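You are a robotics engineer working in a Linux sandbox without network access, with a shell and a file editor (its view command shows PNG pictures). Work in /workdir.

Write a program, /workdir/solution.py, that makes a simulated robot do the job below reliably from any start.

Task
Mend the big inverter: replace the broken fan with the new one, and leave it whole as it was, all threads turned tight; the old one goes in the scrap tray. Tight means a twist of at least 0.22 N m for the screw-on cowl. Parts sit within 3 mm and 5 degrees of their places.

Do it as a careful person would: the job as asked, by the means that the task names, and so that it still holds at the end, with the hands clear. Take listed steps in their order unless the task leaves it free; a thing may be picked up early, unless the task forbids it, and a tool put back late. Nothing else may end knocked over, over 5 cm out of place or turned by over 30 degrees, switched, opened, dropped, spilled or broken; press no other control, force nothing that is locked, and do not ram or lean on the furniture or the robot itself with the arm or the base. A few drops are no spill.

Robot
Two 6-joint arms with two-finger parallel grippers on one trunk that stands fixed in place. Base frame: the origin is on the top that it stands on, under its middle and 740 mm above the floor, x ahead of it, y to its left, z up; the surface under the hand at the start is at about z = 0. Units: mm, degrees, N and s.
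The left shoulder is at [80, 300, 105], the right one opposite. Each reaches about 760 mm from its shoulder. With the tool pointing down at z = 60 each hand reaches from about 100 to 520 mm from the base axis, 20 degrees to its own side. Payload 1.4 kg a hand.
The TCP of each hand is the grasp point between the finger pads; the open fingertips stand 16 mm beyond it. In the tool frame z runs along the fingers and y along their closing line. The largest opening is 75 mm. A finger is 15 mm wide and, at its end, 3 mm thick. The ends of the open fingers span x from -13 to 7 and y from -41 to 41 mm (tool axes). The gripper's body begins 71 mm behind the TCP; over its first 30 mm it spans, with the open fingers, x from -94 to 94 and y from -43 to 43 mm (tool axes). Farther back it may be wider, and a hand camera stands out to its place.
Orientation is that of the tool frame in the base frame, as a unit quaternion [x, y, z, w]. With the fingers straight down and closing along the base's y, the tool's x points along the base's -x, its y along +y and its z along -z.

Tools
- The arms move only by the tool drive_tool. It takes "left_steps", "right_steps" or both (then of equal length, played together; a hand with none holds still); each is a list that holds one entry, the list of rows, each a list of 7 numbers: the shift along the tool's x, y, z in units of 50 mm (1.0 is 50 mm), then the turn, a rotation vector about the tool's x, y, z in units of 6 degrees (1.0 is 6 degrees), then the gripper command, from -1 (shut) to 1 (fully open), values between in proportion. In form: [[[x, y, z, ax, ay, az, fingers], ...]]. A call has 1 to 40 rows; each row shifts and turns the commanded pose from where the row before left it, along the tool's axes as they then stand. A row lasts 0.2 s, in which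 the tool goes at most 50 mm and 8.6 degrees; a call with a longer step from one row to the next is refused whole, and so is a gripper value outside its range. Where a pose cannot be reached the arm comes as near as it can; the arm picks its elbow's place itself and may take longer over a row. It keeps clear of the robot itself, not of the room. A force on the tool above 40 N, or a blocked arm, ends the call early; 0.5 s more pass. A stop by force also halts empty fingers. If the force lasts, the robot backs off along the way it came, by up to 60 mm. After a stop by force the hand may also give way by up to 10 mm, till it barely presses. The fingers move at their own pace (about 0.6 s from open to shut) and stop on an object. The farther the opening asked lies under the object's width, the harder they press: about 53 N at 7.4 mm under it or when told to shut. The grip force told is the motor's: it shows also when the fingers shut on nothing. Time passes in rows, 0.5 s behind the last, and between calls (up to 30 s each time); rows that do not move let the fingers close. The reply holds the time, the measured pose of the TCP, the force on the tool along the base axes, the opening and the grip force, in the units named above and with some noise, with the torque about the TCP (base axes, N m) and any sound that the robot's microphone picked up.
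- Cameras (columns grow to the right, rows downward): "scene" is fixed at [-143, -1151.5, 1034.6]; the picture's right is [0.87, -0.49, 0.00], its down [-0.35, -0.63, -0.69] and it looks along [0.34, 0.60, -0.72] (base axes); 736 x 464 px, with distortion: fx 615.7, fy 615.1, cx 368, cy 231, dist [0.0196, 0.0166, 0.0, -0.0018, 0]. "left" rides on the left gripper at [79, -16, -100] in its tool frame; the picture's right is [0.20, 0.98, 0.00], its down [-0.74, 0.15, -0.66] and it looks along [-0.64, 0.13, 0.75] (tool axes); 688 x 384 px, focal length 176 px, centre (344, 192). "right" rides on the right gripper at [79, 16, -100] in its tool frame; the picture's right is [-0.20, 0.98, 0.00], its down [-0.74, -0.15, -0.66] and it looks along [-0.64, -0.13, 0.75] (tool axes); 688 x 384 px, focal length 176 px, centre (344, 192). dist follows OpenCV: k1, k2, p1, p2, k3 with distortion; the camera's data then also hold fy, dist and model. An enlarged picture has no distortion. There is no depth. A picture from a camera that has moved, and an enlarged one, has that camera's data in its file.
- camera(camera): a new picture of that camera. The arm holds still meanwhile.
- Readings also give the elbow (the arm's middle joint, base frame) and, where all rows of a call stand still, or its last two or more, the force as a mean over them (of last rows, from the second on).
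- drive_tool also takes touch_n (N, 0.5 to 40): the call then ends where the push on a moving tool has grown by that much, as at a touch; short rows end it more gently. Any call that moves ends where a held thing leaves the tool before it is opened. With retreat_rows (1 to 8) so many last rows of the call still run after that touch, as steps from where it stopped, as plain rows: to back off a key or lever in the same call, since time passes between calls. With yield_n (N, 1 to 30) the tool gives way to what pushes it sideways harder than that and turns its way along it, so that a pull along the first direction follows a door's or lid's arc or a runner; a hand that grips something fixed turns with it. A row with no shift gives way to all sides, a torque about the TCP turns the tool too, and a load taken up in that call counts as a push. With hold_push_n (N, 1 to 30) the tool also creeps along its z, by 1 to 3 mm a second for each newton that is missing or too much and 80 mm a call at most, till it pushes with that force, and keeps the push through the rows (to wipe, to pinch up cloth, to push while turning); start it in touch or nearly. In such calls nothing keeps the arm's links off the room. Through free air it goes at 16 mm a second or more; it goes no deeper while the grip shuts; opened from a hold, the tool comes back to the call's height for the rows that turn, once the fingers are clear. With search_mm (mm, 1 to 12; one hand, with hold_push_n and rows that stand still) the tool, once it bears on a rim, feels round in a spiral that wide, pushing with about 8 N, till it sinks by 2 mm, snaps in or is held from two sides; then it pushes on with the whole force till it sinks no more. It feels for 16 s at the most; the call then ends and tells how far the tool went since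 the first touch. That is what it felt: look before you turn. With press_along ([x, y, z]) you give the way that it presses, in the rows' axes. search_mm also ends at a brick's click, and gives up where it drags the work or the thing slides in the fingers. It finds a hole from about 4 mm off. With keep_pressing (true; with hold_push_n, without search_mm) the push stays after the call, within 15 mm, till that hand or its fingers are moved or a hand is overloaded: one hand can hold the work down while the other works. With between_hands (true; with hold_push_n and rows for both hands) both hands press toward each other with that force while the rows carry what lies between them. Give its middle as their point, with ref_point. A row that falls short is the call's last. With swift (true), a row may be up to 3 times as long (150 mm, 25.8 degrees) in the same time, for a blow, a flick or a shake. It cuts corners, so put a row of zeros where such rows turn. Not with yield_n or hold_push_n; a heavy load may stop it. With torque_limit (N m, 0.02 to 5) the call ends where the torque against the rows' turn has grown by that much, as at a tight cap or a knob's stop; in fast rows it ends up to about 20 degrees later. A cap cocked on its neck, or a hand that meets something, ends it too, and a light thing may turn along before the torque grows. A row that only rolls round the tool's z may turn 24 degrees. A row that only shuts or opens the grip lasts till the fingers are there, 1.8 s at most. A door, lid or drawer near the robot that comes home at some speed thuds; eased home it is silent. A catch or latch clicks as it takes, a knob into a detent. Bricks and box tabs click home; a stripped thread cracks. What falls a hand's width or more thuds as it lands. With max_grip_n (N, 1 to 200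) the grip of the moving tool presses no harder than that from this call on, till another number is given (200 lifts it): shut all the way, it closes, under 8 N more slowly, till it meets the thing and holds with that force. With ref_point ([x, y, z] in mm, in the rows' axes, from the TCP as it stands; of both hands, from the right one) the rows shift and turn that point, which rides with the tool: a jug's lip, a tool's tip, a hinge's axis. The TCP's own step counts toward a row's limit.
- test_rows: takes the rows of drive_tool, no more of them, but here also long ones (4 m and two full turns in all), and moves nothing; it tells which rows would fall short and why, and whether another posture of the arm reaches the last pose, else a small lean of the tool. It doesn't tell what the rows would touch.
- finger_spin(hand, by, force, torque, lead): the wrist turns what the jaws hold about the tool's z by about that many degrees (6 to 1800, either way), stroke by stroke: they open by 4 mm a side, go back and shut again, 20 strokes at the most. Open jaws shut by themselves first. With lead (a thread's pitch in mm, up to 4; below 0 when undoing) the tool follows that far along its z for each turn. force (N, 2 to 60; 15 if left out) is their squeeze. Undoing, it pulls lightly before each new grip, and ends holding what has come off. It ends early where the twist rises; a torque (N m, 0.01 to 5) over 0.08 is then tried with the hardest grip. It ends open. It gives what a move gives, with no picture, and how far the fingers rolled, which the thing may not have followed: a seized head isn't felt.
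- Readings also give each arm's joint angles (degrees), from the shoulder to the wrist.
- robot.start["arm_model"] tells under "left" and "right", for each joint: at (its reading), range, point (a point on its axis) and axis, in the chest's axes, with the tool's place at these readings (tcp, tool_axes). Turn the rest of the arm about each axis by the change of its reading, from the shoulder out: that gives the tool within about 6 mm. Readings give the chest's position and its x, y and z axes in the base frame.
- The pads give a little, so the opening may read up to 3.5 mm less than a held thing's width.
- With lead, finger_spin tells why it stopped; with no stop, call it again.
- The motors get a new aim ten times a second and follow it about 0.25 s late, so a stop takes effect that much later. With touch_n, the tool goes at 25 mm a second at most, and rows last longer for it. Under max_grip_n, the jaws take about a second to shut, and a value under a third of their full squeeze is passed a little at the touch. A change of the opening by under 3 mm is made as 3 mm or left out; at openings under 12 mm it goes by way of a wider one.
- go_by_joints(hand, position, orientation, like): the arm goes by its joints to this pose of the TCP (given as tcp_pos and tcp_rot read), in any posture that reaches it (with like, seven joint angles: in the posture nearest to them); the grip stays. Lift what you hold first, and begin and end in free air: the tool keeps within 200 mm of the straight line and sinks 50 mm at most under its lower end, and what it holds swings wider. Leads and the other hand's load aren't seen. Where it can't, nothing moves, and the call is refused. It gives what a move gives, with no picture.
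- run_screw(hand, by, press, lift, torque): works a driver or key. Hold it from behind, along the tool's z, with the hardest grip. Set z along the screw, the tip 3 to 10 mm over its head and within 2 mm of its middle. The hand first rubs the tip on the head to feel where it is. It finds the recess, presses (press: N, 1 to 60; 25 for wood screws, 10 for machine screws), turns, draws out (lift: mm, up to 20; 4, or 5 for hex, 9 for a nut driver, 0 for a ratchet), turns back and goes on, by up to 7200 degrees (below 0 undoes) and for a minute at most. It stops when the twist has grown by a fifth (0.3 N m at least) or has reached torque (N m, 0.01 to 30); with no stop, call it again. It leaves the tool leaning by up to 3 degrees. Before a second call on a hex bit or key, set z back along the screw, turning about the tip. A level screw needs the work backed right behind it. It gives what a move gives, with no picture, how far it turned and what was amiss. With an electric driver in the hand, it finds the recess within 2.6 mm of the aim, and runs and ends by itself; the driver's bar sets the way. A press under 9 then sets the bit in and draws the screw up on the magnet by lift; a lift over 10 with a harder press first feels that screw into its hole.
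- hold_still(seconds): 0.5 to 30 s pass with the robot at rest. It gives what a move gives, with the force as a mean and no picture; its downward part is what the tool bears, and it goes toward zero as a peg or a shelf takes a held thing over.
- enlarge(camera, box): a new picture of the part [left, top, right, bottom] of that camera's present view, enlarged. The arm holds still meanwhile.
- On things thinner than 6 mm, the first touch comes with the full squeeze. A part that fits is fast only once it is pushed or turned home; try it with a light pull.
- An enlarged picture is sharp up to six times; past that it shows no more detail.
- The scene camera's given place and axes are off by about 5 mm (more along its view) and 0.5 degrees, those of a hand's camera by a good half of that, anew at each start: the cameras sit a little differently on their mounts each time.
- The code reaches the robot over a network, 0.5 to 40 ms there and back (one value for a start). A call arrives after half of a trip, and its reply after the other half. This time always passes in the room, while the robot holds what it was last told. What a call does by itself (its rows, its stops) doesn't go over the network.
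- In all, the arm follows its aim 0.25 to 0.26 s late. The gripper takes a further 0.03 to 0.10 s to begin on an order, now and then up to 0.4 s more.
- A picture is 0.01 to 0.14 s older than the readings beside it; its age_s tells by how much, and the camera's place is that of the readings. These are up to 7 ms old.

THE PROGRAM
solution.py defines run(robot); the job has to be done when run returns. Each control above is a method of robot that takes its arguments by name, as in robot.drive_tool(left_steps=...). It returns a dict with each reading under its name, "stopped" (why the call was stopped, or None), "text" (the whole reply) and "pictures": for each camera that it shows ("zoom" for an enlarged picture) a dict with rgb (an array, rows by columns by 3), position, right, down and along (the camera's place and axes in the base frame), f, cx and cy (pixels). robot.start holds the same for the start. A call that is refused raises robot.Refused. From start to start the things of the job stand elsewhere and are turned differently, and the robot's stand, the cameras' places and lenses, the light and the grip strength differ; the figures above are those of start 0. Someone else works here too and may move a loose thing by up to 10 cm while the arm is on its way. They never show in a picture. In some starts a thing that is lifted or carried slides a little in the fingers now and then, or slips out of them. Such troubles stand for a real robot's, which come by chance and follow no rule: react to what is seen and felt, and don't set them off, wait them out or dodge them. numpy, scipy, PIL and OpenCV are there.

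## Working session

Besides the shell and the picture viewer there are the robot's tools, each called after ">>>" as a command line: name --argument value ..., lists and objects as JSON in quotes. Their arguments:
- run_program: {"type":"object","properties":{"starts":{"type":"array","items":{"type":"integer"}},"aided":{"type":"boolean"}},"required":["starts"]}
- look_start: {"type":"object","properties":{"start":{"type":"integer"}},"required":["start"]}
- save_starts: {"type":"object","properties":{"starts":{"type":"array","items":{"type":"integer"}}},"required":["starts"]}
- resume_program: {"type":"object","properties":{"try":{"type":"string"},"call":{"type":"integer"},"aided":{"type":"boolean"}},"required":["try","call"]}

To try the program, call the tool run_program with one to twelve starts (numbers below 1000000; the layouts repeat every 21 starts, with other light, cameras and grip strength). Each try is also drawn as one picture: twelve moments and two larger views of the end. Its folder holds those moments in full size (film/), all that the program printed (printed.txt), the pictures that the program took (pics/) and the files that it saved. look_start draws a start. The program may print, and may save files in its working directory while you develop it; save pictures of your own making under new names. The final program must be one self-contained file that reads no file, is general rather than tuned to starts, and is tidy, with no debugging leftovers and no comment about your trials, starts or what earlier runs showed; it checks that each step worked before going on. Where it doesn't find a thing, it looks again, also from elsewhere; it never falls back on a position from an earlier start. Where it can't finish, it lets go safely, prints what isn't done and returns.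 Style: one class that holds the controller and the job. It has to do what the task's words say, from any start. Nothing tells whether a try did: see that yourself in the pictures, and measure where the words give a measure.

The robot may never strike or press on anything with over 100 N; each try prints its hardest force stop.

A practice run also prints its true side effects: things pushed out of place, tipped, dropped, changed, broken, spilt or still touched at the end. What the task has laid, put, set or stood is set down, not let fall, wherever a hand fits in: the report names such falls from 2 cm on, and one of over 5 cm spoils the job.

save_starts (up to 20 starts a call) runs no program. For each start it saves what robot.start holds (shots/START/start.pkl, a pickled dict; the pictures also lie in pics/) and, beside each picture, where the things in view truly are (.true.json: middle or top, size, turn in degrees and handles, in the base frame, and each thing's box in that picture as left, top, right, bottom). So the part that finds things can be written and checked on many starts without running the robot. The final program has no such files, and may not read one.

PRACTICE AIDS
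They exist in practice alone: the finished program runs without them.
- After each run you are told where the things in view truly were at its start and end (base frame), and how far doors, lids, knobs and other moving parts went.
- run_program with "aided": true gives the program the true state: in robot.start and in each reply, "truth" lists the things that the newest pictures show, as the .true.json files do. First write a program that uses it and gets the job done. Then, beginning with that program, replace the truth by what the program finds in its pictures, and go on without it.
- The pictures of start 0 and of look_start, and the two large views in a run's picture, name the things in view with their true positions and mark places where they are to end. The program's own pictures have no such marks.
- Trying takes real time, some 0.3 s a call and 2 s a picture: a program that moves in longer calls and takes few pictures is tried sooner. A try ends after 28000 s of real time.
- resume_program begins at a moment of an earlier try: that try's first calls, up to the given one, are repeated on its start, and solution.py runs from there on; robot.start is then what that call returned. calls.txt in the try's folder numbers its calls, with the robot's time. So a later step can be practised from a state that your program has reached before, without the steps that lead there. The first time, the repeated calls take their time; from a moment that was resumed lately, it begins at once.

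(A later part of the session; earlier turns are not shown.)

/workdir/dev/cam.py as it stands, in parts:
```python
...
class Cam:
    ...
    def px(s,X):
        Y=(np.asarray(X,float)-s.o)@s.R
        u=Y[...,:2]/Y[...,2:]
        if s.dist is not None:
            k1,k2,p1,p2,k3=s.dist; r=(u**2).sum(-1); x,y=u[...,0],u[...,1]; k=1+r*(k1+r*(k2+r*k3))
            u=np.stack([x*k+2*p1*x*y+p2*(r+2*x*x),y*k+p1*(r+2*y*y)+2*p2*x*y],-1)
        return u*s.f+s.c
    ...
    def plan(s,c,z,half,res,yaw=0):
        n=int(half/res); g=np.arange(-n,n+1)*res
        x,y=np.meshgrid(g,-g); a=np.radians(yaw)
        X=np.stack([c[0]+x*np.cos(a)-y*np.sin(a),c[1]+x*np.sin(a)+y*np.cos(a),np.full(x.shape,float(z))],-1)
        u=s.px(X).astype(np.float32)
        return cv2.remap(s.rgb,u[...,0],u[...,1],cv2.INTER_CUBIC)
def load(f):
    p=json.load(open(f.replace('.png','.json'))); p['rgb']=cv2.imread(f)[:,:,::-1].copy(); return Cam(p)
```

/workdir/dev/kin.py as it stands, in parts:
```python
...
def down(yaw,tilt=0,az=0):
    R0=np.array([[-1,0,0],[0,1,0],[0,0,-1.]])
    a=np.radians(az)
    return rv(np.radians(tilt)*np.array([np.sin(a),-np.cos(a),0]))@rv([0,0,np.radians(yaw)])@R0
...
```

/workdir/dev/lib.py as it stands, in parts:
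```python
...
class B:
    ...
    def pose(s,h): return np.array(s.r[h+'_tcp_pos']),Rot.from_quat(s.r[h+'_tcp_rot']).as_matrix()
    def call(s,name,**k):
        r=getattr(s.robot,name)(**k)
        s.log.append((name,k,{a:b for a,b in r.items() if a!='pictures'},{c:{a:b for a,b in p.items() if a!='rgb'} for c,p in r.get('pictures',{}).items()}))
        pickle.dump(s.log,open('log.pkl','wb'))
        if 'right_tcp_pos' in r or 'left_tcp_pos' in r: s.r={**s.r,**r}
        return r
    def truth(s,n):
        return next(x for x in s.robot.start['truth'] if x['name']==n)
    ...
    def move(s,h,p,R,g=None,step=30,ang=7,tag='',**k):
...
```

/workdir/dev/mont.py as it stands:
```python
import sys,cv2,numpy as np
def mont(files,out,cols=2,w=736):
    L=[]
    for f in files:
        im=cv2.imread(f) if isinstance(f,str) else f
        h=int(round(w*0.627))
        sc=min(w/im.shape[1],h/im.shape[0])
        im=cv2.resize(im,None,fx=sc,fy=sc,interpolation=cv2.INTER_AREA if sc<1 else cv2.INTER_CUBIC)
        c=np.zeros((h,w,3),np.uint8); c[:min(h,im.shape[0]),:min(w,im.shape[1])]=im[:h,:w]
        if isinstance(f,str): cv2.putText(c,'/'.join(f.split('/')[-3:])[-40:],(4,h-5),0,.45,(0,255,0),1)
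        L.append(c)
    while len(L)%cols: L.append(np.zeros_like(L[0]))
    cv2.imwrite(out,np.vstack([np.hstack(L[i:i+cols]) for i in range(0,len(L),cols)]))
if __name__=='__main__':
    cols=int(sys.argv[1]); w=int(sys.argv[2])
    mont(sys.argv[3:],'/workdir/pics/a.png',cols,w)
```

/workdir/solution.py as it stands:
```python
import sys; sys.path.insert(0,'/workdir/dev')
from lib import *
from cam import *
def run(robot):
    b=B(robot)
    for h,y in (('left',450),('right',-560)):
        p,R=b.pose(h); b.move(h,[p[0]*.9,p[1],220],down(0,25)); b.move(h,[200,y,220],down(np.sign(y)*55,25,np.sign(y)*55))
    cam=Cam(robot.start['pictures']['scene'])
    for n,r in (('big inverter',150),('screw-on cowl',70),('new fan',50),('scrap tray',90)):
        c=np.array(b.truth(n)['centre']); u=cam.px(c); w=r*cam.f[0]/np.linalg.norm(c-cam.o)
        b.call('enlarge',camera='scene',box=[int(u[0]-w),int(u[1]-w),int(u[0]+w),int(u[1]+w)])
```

View /workdir/pics/a.png

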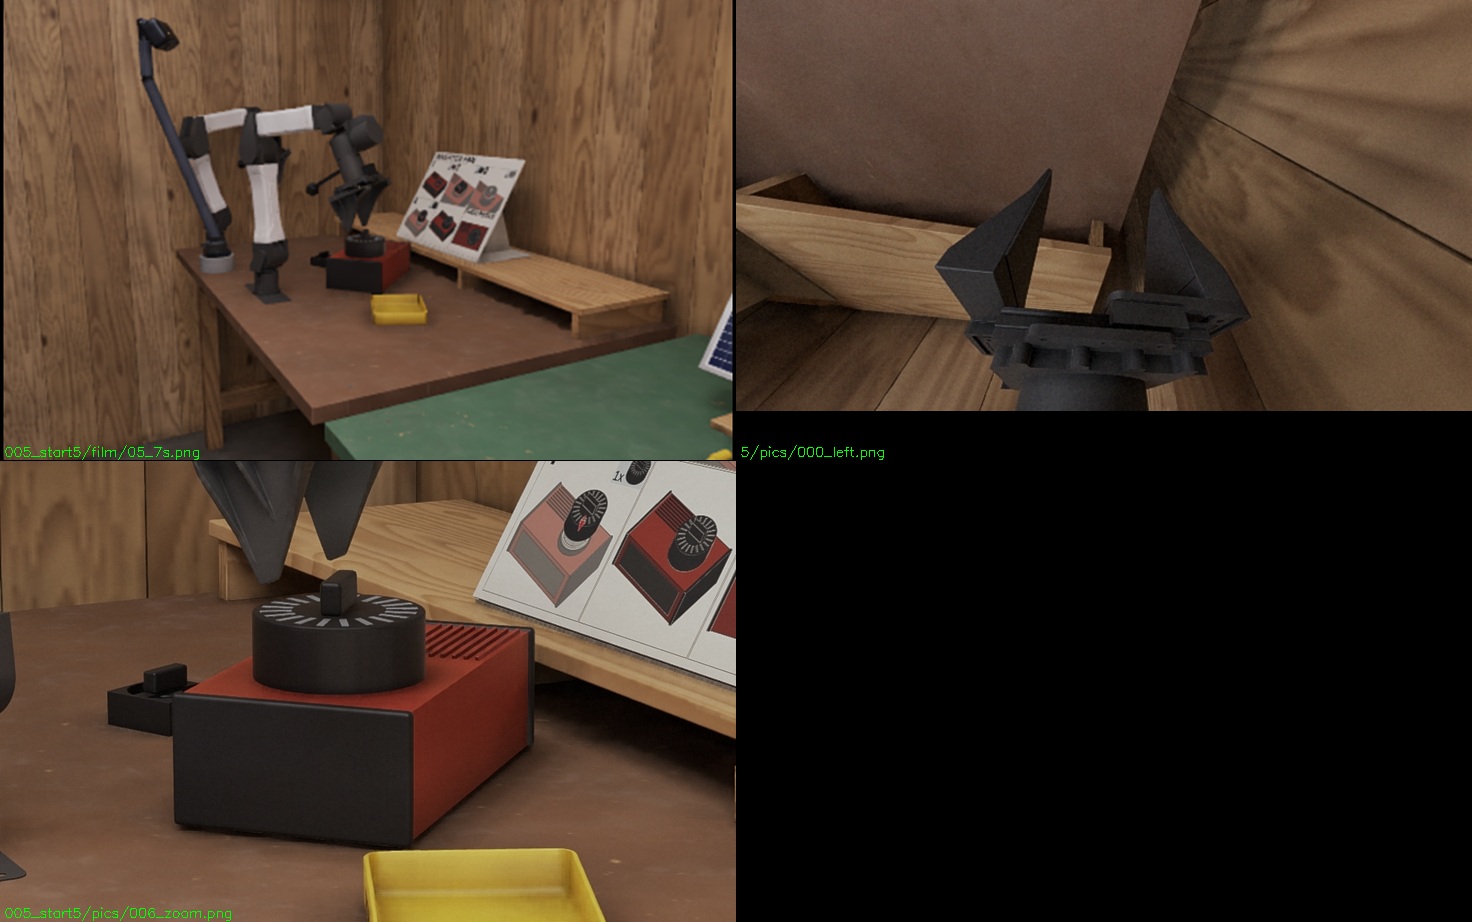

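View /workdir/pics/b.png

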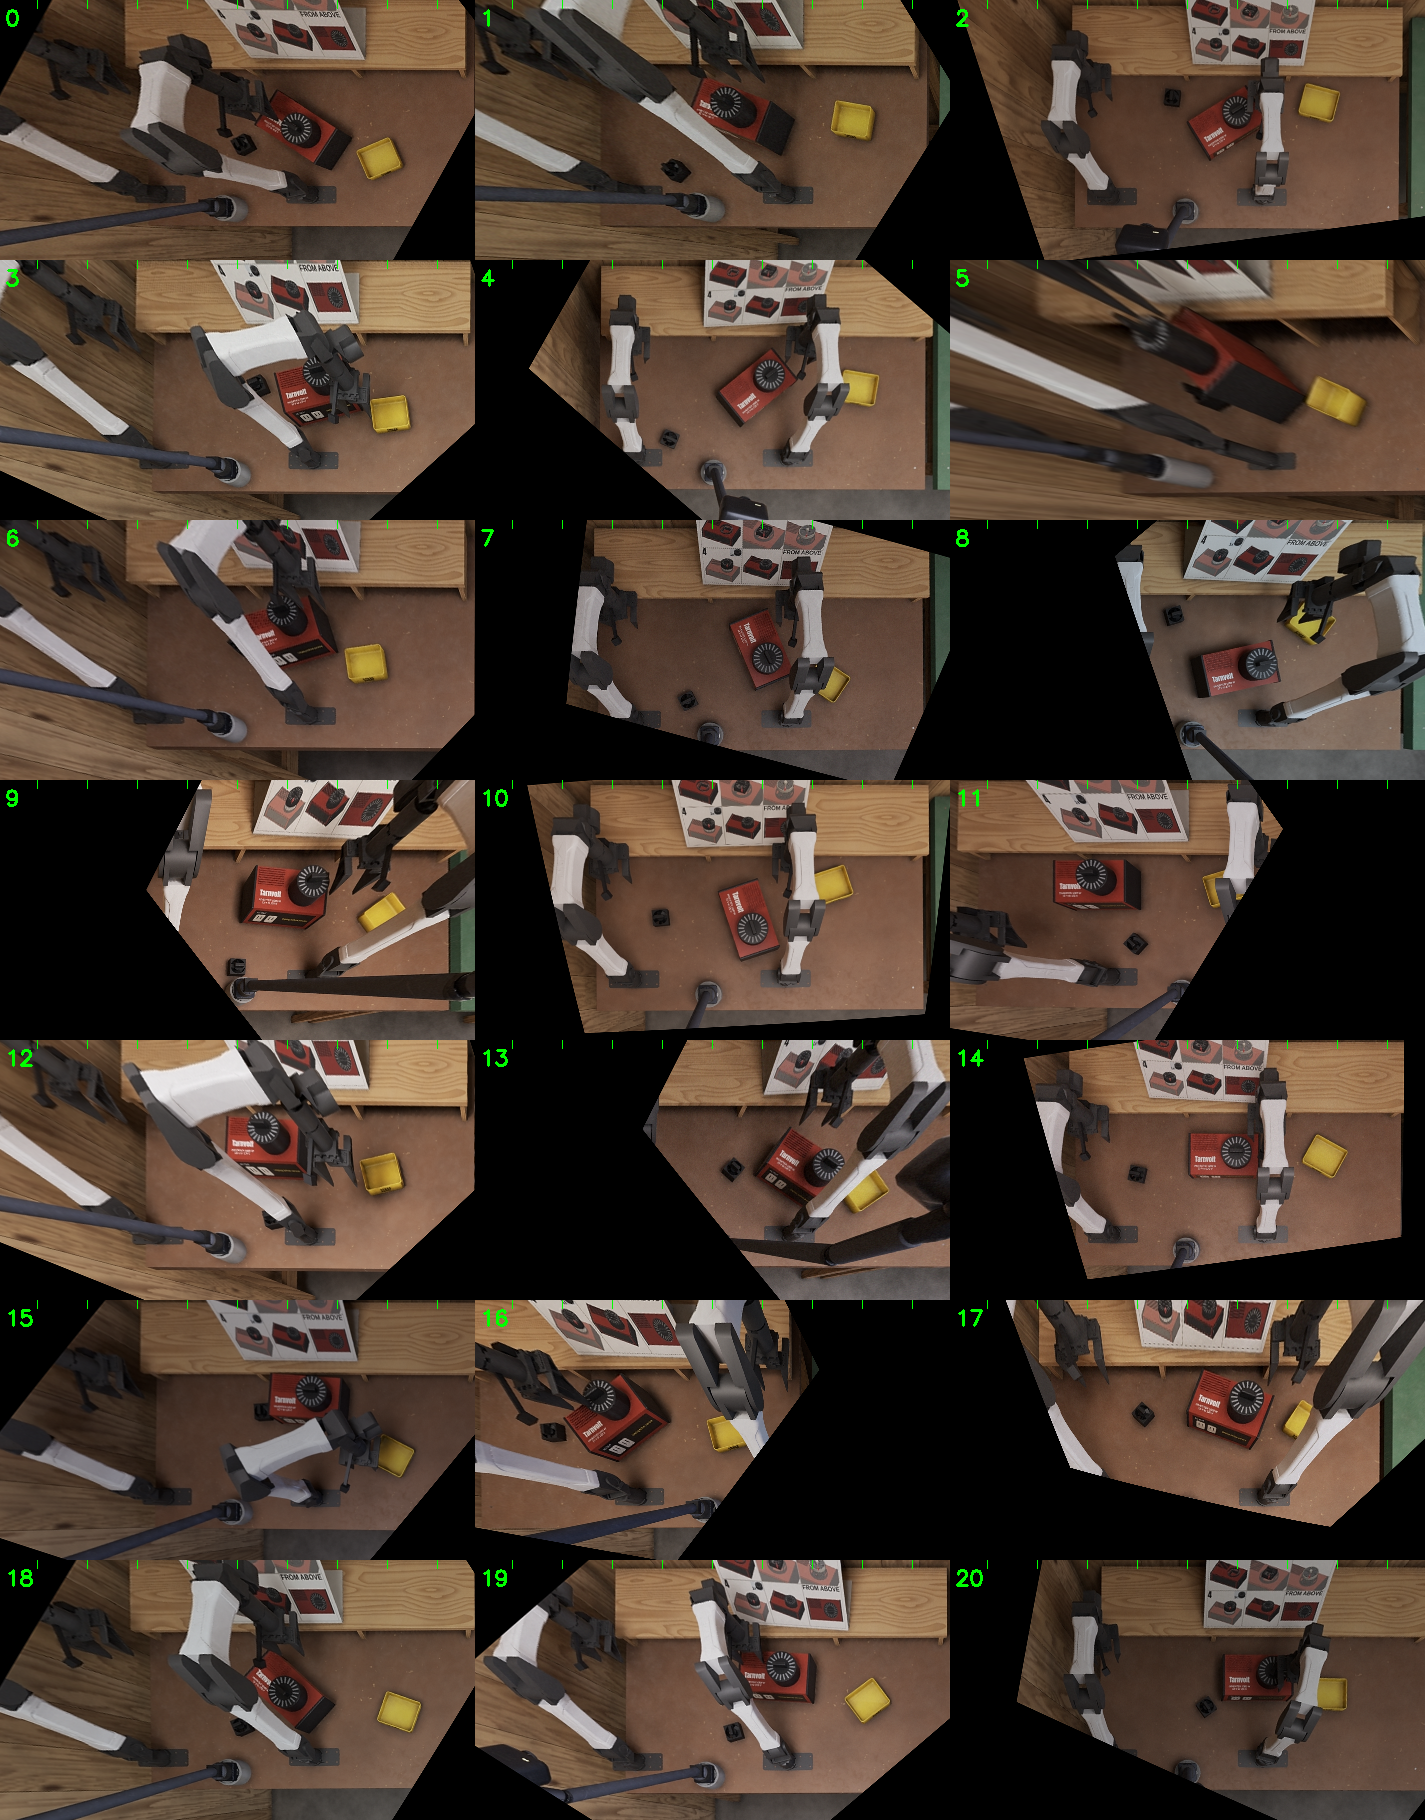

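```bash
cd /workdir/dev
python3 - <<'E'
from cam import *
import glob
f=sorted(glob.glob('../runs/005_start14/pics/*zoom.png'))
def grid(im,half,res,step=10):
    im=np.ascontiguousarray((255*(im/255.)**.6).astype(np.uint8)[:,:,::-1]); n=int(half/res)
    for v in np.arange(-(half//step)*step,half+1,step):
        p=int(round(n+v/res)); cv2.line(im,(p,0),(p,8),(0,255,0)); cv2.line(im,(0,p),(8,p),(0,255,0))
        if v%(2*step)==0: cv2.putText(im,'%d'%v,(p-8,20),0,.35,(0,255,0)); cv2.putText(im,'%d'%-v,(10,p+4),0,.35,(0,255,0))
    return im
a=grid(load(f[0]).plan([358,-151],85,150,.4,-91),150,.4)
b=grid(load(f[1]).plan([358,-196],132,60,.16,-91),60,.16)
c=grid(load(f[2]).plan([298,196],25,60,.16,77),60,.16)
d=grid(load(f[3]).plan([365,-539],30,90,.24,-119),90,.24)
cv2.imwrite('../pics/a.png',np.vstack([np.hstack([a[:750,:750],b[:750,:750]]),np.hstack([c[:750,:750],d[:750,:750]])]))
E
```

```text
(no output)
```

View /workdir/pics/a.png

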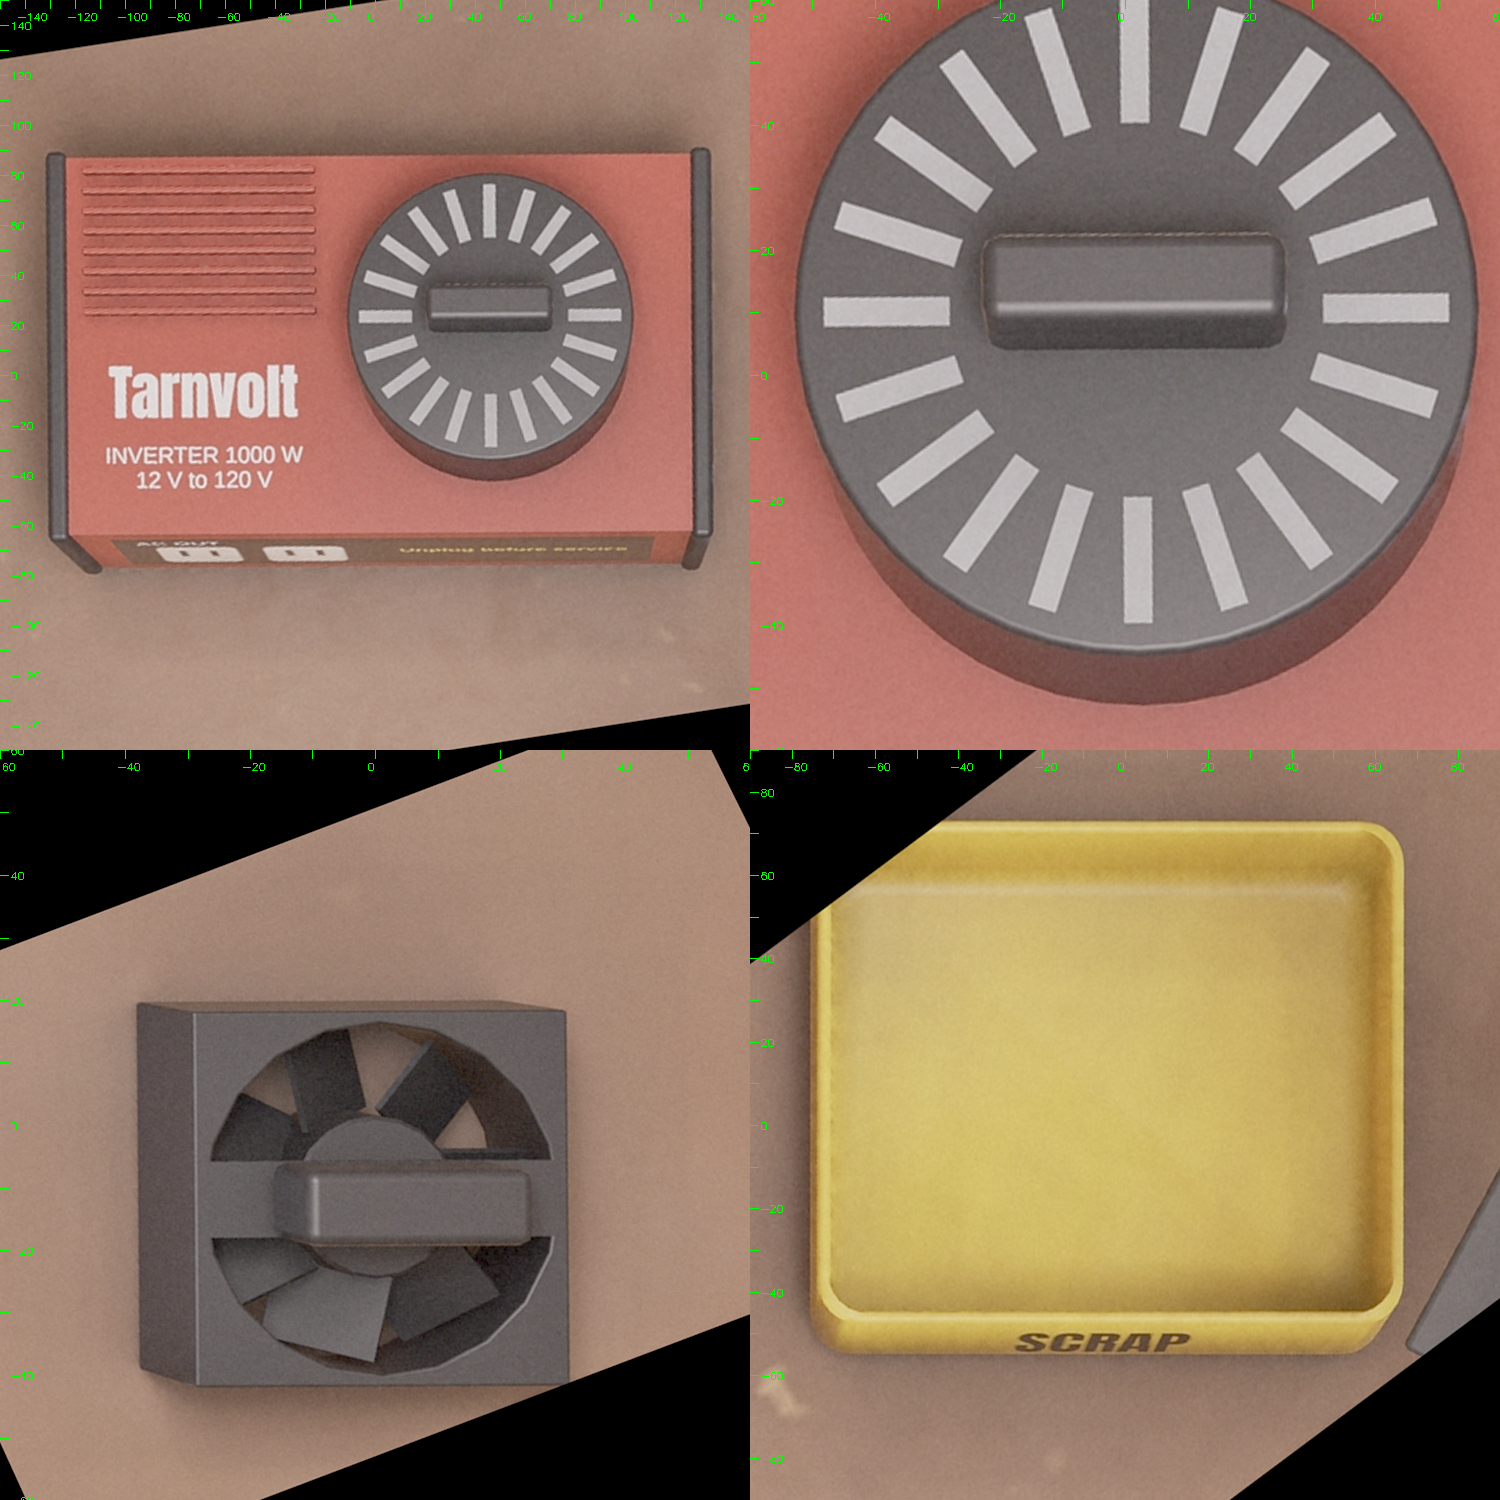

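```bash
cd /workdir/dev
cat > fit.py <<'E'
import numpy as np, cv2
from scipy.spatial.transform import Rotation as Rot
from scipy.ndimage import gaussian_filter1d
def rv(v): return Rot.from_rotvec(v).as_matrix()
def rz(a): return rv([0,0,np.radians(a)])
def line(a,b,toward,kind,step=3):
    a,b=np.array(a,float),np.array(b,float); L=np.linalg.norm(b-a); n=max(1,int(round(L/step)))
    t=(np.arange(n)+.5)[:,None]/n
    return np.c_[a+t*(b-a),np.tile((b-a)/L,(n,1)),np.tile(toward,(n,1)),np.full(n,kind)]
def turned(E,a,shift=(0,0,0)):
    R=rz(a); return np.c_[E[:,:3]@R.T+shift,E[:,3:6]@R.T,E[:,6:9]@R.T,E[:,9:]]
BRIGHT,RED,ANY=0,1,2
def slats(z=0,w=2.25,r0=30,r1=50):
    e=np.vstack([line([r0+1.5,w,z],[r1-1.5,w,z],[0,-1,0],0,4),line([r0+1.5,-w,z],[r1-1.5,-w,z],[0,1,0],0,4),line([r0,-1,z],[r0,1,z],[1,0,0],0,1),line([r1,-1,z],[r1,1,z],[-1,0,0],0,1)])
    return np.vstack([turned(e,18*i) for i in range(20)])
def invtop(z=85):
    return np.vstack([line([-122,75,z],[122,75,z],[0,-1,0],1,5),line([-122,-75,z],[122,-75,z],[0,1,0],1,5),line([125,-72,z],[125,72,z],[-1,0,0],1,5),line([-125,-72,z],[-125,72,z],[1,0,0],1,5)])
def measure(cam,p,R,E,reach):
    X=E[:,:3]@R.T+p
    ok=(X-cam.o)@cam.R[:,2]>20
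    u=cam.px(X); t=cam.px(X+.1*E[:,3:6]@R.T)-u; t/=np.linalg.norm(t,axis=1)[:,None]+1e-12
    n=np.c_[-t[:,1],t[:,0]]; n*=np.sign(((cam.px(X+.1*E[:,6:9]@R.T)-u)*n).sum(1))[:,None]
    H,W=cam.rgb.shape[:2]; ok&=(u[:,0]>3)&(u[:,0]<W-4)&(u[:,1]>3)&(u[:,1]<H-4)
    s=np.arange(-reach-3,reach+3.01,.5)
    S=(u[:,None,None]+s[None,:,None,None]*n[:,None,None]+np.array([-1.5,-.5,.5,1.5])[None,None,:,None]*t[:,None,None]).astype(np.float32)
    C=cv2.remap(cam.rgb.astype(np.float32),S[...,0].reshape(len(u),-1),S[...,1].reshape(len(u),-1),cv2.INTER_LINEAR,borderMode=cv2.BORDER_REPLICATE).reshape(len(u),len(s),4,3).mean(2)
    G=gaussian_filter1d(C,1.6,axis=1,order=1)*2
    k=E[:,9][:,None]
    g=np.where(k==0,G.mean(2),np.where(k==1,G[...,0]-.5*G[...,1]-.5*G[...,2],np.linalg.norm(G,axis=2)/1.7))
    sc=g*np.exp(-.5*(s/(reach*1.2))**2); sc[:,:6]=sc[:,-6:]=-1e9
    i=sc.argmax(1); r=np.arange(len(u)); a,b,c=g[r,i-1],g[r,i],g[r,i+1]
    d=s[i]+.5*np.clip(.5*(a-c)/np.minimum(a-2*b+c,-1e-6),-1,1)
    ok&=(b>1.0)&(b>=a-.2)&(b>=c-.2)
    return ok,u+d[:,None]*n,n,b
def fit(cams,p,R,E,reaches,sig=(30,10),ret=False):
    p0,R0=p.copy(),R.copy()
    for reach in reaches:
        M=[measure(c,p,R,E,reach) for c in cams]
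        for it in range(5):
            Js=[];rs=[];ws=[]
            for c,(ok,q,n,b) in zip(cams,M):
                Y=E[ok,:3]@R.T; X=Y+p; u=c.px(X); n=n[ok]
                D=np.stack([((c.px(X+.01*e)-u)*n).sum(1)/.01 for e in np.eye(3)],1)
                Js.append(np.c_[D,np.cross(Y,D)]); rs.append(((q[ok]-u)*n).sum(1)); ws.append(np.minimum(b[ok]/5,1))
            J,r,w=np.vstack(Js),np.concatenate(rs),np.concatenate(ws)
            sc=max(.5,reach/(2+it*1.5)); w=w/(1+(r/sc)**2)**2/sc**2
            Pm=np.diag([sig[0]**-2.]*3+[np.radians(sig[1])**-2]*3)
            A=J.T@(J*w[:,None])+Pm
            d=np.linalg.solve(A,J.T@(w*r)+Pm@np.r_[p0-p,Rot.from_matrix(R0@R.T).as_rotvec()])
            p=p+d[:3]; R=rv(d[3:])@R
    return p,R,(int((abs(r)<1).sum()),len(r),float(np.median(abs(r))))
def draw(cam,p,R,E,im=None,col=(0,255,0),k=1):
    if im is None: im=cv2.resize(np.ascontiguousarray((255*(cam.rgb/255.)**.65).astype(np.uint8)[:,:,::-1]),None,fx=k,fy=k,interpolation=cv2.INTER_CUBIC)
    X=E[:,:3]@R.T+p; X=X[(X-cam.o)@cam.R[:,2]>10]
    for u in (cam.px(X)+.5)*k-.5:
        if abs(u).max()<5000: cv2.circle(im,(int(round(u[0])),int(round(u[1]))),0,col,-1)
    return im
def find_slats(cam,c,z,half=40):
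    res=1.; im=cam.plan(c,z,half+56,res).astype(np.float32); g=np.log(im.min(2)+8)
    x,y=np.meshgrid(np.arange(-55,56.),-np.arange(-55,56.)); r=np.hypot(x,y)
    K=((r>31)&(r<49))*np.exp(20j*np.arctan2(y,x))
    a=cv2.matchTemplate(g,K.real.astype(np.float32),cv2.TM_CCORR)+1j*cv2.matchTemplate(g,K.imag.astype(np.float32),cv2.TM_CCORR)
    i,j=np.unravel_index(abs(a).argmax(),a.shape); n=a.shape[0]//2
    return np.array([c[0]+j-n,c[1]-i+n,z]),np.degrees(np.angle(a[i,j]))/20,abs(a[i,j])/abs(K).sum()
E
cat > t1.py <<'E'
from cam import *; from fit import *; from mont import mont
import glob
np.set_printoptions(precision=2,suppress=True)
L=[]
for f in sorted(glob.glob('../runs/004_start8/pics/0*'))[6:]:
    if f.endswith('json') or 'scene' in f: continue
    c=load(f); p,a,s=max([find_slats(c,[252,-197],z) for z in (122,132,142)],key=lambda t:t[2])
    a=a+18*round((-77-a)/18)
    k=c.f[0]/176
    p,R,q=fit([c],p,rz(a),slats(),[3*k,2*k,2,2])
    pi=p-R@[45,0,132]; 
    print(f[-13:],round(s,2),p,np.degrees(Rot.from_matrix(R@rz(77)).as_rotvec()),q)
    pi,Ri,q=fit([c],pi,R@rz(-1),invtop(),[4*k,3*k,2,2]); print('    inv',pi+Ri@[45,0,132],np.degrees(Rot.from_matrix(Ri@rz(78)).as_rotvec()),q)
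    L.append(draw(c,pi,Ri,invtop(),draw(c,p,R,slats()),(255,255,0)))
mont([L[0],L[-2]],'../pics/a.png',2,688)
E
python3 t1.py
```

```text
007_right.png 0.28 [ 258.21 -212.06  125.21] [-3.96  3.07  0.92] (217, 219, 0.423097305028089)
    inv [ 257.45 -213.98  128.21] [-2.96  1.78  1.54] (78, 79, 0.14625591221309212)
010_right.png 0.29 [ 261.   -208.71  126.57] [-4.48  2.27  2.11] (199, 202, 0.39394940749677865)
    inv [ 258.77 -208.7   130.76] [-3.79  0.91  2.55] (100, 102, 0.16750038084958713)
012_right.png 0.29 [ 260.76 -206.67  126.37] [-4.14  1.87  1.77] (202, 202, 0.22812814389340122)
    inv [ 260.2  -205.88  129.54] [-4.1   1.07  2.71] (111, 111, 0.07206307183641844)
015_right.png 0.28 [ 258.36 -211.26  125.3 ] [-3.63  3.4   1.18] (220, 222, 0.39147205441906363)
    inv [ 257.62 -213.74  128.15] [-2.58  1.95  1.79] (74, 76, 0.13001248233029272)
032_right.png 0.28 [ 257.73 -209.08  125.74] [-3.31  3.96  1.68] (213, 214, 0.36388432319371433)
    inv [ 257.76 -210.86  128.53] [-2.46  2.79  2.44] (88, 89, 0.11798356077606457)
034_right.png 0.26 [ 258.2  -208.67  125.97] [-3.21  3.45  1.78] (199, 204, 0.38435521326683925)
    inv [ 258.22 -210.37  128.88] [-2.53  2.42  2.63] (90, 92, 0.10852540886236267)
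/035_zoom.png 0.26 [ 258.91 -208.6   125.4 ] [-3.19  2.51  2.18] (176, 187, 0.34598369017618863)
    inv [ 258.74 -207.73  129.73] [-3.21  2.73  2.53] (43, 45, 0.08682789132775165)
037_right.png 0.26 [ 258.14 -208.92  126.07] [-2.68  3.59  1.78] (199, 202, 0.3803955356088787)
    inv [ 258.44 -210.98  128.73] [-2.29  2.59  2.61] (94, 95, 0.11959906443535505)
```

```bash
cd /workdir/dev; cat > lib2.py <<'E'
from lib import *
from cam import *
from fit import *
FLIP=np.diag([-1.,1,-1])
def yaw_of(R): return np.degrees(np.arctan2(R[1,0],R[0,0]))
class C(B):
    def shot(s,h,X=None,half=None):
        if X is None: return Cam(s.call('camera',camera=h)['pictures'][h])
        p,R=s.pose(h); sg=1 if h=='right' else -1
        M=np.array([[-.2*sg,.98,0],[-.74,-.15*sg,-.66],[-.64,-.13*sg,.75]])@R.T
        c=Cam(dict(position=p+R@[79,16*sg,-100],right=M[0],down=M[1],along=M[2],f=176,cx=344,cy=192))
        u=c.px(X); w=min(190,half*176/((X-c.o)@c.R[:,2])); W=min(343,w*1.79)
        u=np.clip(u,[W,w],[688-W,384-w])
        return Cam(s.call('enlarge',camera=h,box=[int(u[0]-W),int(u[1]-w),int(u[0]+W),int(u[1]+w)])['pictures']['zoom'])
    def cowl(s,h,c0,yaw,tag=''):
        c=s.shot(h,np.array(c0,float),70)
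        p,a,sc=max([find_slats(c,c0,c0[2]+z,30) for z in (-12,-6,0,6,12)],key=lambda t:t[2])
        a=a+18*round((yaw-a)/18); k=c.f[0]/176
        p,R,q=fit([c],p,rz(a),slats(),[3*k,2*k,3,2])
        x,r=s.pose(h)
        print(tag,'cowl',p,'yaw %.1f'%yaw_of(R),'axis',np.degrees(R[:2,2]),q,'in tool',r.T@(p-x),np.degrees(Rot.from_matrix(r.T@R@FLIP).as_rotvec()))
        return p,R
E
cat > ../solution.py <<'E'
import sys; sys.path.insert(0,'/workdir/dev')
from lib2 import *
def run(robot):
    b=C(robot); h='right'
    t=b.truth('screw-on cowl'); c=np.array(t['centre']); c[2]=130; yaw=t['yaw']
    p,R=b.pose(h)
    b.move(h,p+[0,0,70],down(0,15))
    b.move(h,[c[0],c[1],200],down(0,15))
    b.move(h,[c[0],c[1],185],down(yaw,8,30))
    p,R=b.cowl(h,c,yaw)
    b.move(h,p+R@[0,0,42],R@FLIP,g=.2)
    p,R=b.cowl(h,p,yaw_of(R))
    b.move(h,p+R@[0,0,20],R@FLIP,step=8)
    p,R=b.cowl(h,p,yaw_of(R))
    b.move(h,p+R@[0,0,20],R@FLIP,g=-1,max_grip_n=40)
    b.move(h,p+R@[0,0,20],R@FLIP)
    p1,R1=b.cowl(h,p,yaw_of(R),'gripped')
    for k in range(3):
        for a in (10,20,45,90,135,180):
            b.move(h,p+R@[0,0,20+a/360*3],R@rz(a)@FLIP,ang=7,tag=a)
            if a in (90,180): p1,R1=b.cowl(h,p,yaw_of(R)+a,'turned')
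        b.move(h,*b.cmd[h],g=.8); b.move(h,*b.cmd[h])
        b.move(h,p+R@[0,0,22],R@rz(90)@FLIP,ang=8.5)
        b.move(h,p+R@[0,0,22],R@FLIP,ang=8.5)
        p,R=b.cowl(h,p,yaw_of(R),'free')
        b.move(h,p+R@[0,0,20],R@FLIP)
        b.move(h,p+R@[0,0,20],R@FLIP,g=-1)
        b.move(h,p+R@[0,0,20],R@FLIP)
    b.call('camera',camera='scene')
E
```

```text
(no output)
```

>>> run_program --starts '[8]' --aided true

```text
start 8: the program ran to its end; ended at 72 s after 60 calls; force stops 0; side effects: mend cowl is still touched; picture: runs/006_start8/film.png
truly, at the start (base frame, mm): big inverter middle [243.0, -153.0, 49.0], turned -78.0 degrees; new fan middle [460.0, 61.0, 21.0], turned -74.0 degrees; screw-on cowl middle [252.0, -197.0, 118.0], turned -77.0 degrees; mend scrap top [435.0, -467.0, 4.0], turned -127.0 degrees; scrap tray middle [435.0, -467.0, 15.0], turned -127.0 degrees; leaflet middle [658.0, -163.0, 203.0], turned -92.0 degrees
truly, at the end (base frame, mm): big inverter middle [243.0, -153.0, 49.0], turned -78.0 degrees; new fan middle [460.0, 61.0, 21.0], turned -74.0 degrees; screw-on cowl middle [252.0, -197.0, 122.0], turned 101.0 degrees; mend scrap top [435.0, -467.0, 4.0], turned -127.0 degrees; scrap tray middle [435.0, -467.0, 15.0], turned -127.0 degrees; leaflet middle [658.0, -163.0, 203.0], turned -92.0 degrees
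7 0.6 1.6] rot [-0.1 -0.9 -2.4] F [1.6, -2.1, 6.1] T [-0.19, 0.49, -0.14] o 13.6 39.0 q [15.6, -6.4, 0.0, 105.4, 84.1, 92.0, 70.0] None
45 t 54.1 pos [ 258.8 -206.9  148.9] err [4.9 2.  2.2] rot [-0.2 -1.8 -2.6] F [3.0, -0.7, 9.6] T [-0.36, 0.46, -0.16] o 13.6 39.2 q [18.2, -3.0, 0.0, 102.1, 83.2, 92.2, 47.8] None
90 t 56.0 pos [ 261.6 -203.4  150.3] err [7.7 5.5 3.3] rot [ 1.  -2.7 -2.4] F [3.5, 2.9, 14.3] T [-0.41, 0.08, -0.17] o 13.6 39.1 q [24.8, 0.2, 0.0, 98.9, 82.2, 91.4, 9.2] None
turned cowl [ 258.7 -206.2  130.6] yaw 15.7 axis [3.3 3.2] (152, 172, 0.20892238344256991) in tool [ 3.1 -1.4 19.8] [ 0.7  2.9 -0. ]
135 t 58.0 pos [ 260.9 -200.7  150.8] err [7.  8.2 3.4] rot [ 2.  -2.5 -2. ] F [3.6, 4.0, 17.5] T [0.17, -0.08, -0.13] o 13.6 38.9 q [31.9, -1.2, 0.0, 100.1, 82.1, 90.1, -29.3] None
180 t 60.1 pos [ 256.8 -199.8  150.5] err [2.9 9.  2.7] rot [ 2.6 -1.  -1.4] F [0.2, 5.9, 12.3] T [0.0, -0.06, -0.12] o 13.6 39.4 q [36.8, -6.6, 0.0, 105.0, 83.5, 88.7, -70.1] None
turned cowl [ 256.6 -203.8  131.2] yaw 107.3 axis [2.5 4. ] (159, 176, 0.171238177423574) in tool [ 4.   0.6 19.3] [-1.4  3.5 -0.3]
 t 61.3 pos [ 253.6 -207.2  149.5] err [-0.3  1.6  1.7] rot [ 0.4 -0.3 -0.2] F [2.2, 1.3, 2.3] T [0.02, 0.0, -0.04] o 67.7 0.1 q [36.8, -6.6, 0.0, 105.6, 84.8, 90.1, -71.1] None
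 t 62.0 pos [ 253.6 -207.2  149.5] err [-0.3  1.6  1.7] rot [ 0.4 -0.3 -0.2] F [1.3, 0.8, 1.0] T [0.05, -0.01, -0.03] o 67.7 0.0 q [36.8, -6.6, 0.0, 105.6, 84.9, 90.1, -71.1] None
 t 64.7 pos [ 254.1 -208.3  149.5] err [0.2 0.5 1.2] rot [0.4 0.  1.9] F [-2.2, 0.2, -2.6] T [0.03, 0.0, 0.05] o 67.7 0.1 q [25.0, 0.7, 0.0, 99.1, 84.0, 91.0, 5.0] None
 t 67.5 pos [ 253.7 -207.8  150. ] err [-0.2  1.   1.7] rot [ 0.3 -0.2  2.1] F [2.8, 0.4, 2.4] T [0.05, -0.01, 0.02] o 67.7 0.1 q [15.0, -9.1, 0.0, 107.1, 85.4, 91.7, 84.8] None
free cowl [ 252.5 -210.2  127.5] yaw -72.2 axis [3.2 2.7] (201, 204, 0.15019732279228282) in tool [-1.2 -0.5 22.6] [ 0.3 -0.1  2.5]
 t 68.2 pos [ 254.3 -208.2  149.2] err [0.7 1.  1.8] rot [ 0.2 -0.1  0.9] F [2.3, 2.6, 1.9] T [0.01, -0.07, 0.04] o 67.7 0.1 q [14.8, -9.1, 0.0, 107.3, 85.4, 91.7, 86.2] None
 t 70.8 pos [ 255.6 -219.7  148.8] err [  2.  -10.5   1.4] rot [-3.2 -1.2 -0.2] F [4.6, -3.1, 9.6] T [-0.29, 0.08, -0.06] o 13.9 31.6 q [14.5, -9.6, 0.0, 107.3, 85.8, 95.2, 87.3] None
 t 71.5 pos [ 255.6 -219.7  148.8] err [  2.  -10.5   1.4] rot [-3.2 -1.2 -0.2] F [4.0, -2.6, 9.2] T [-0.3, 0.11, -0.06] o 13.9 31.7 q [14.5, -9.6, 0.0, 107.3, 85.8, 95.2, 87.3] None
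```

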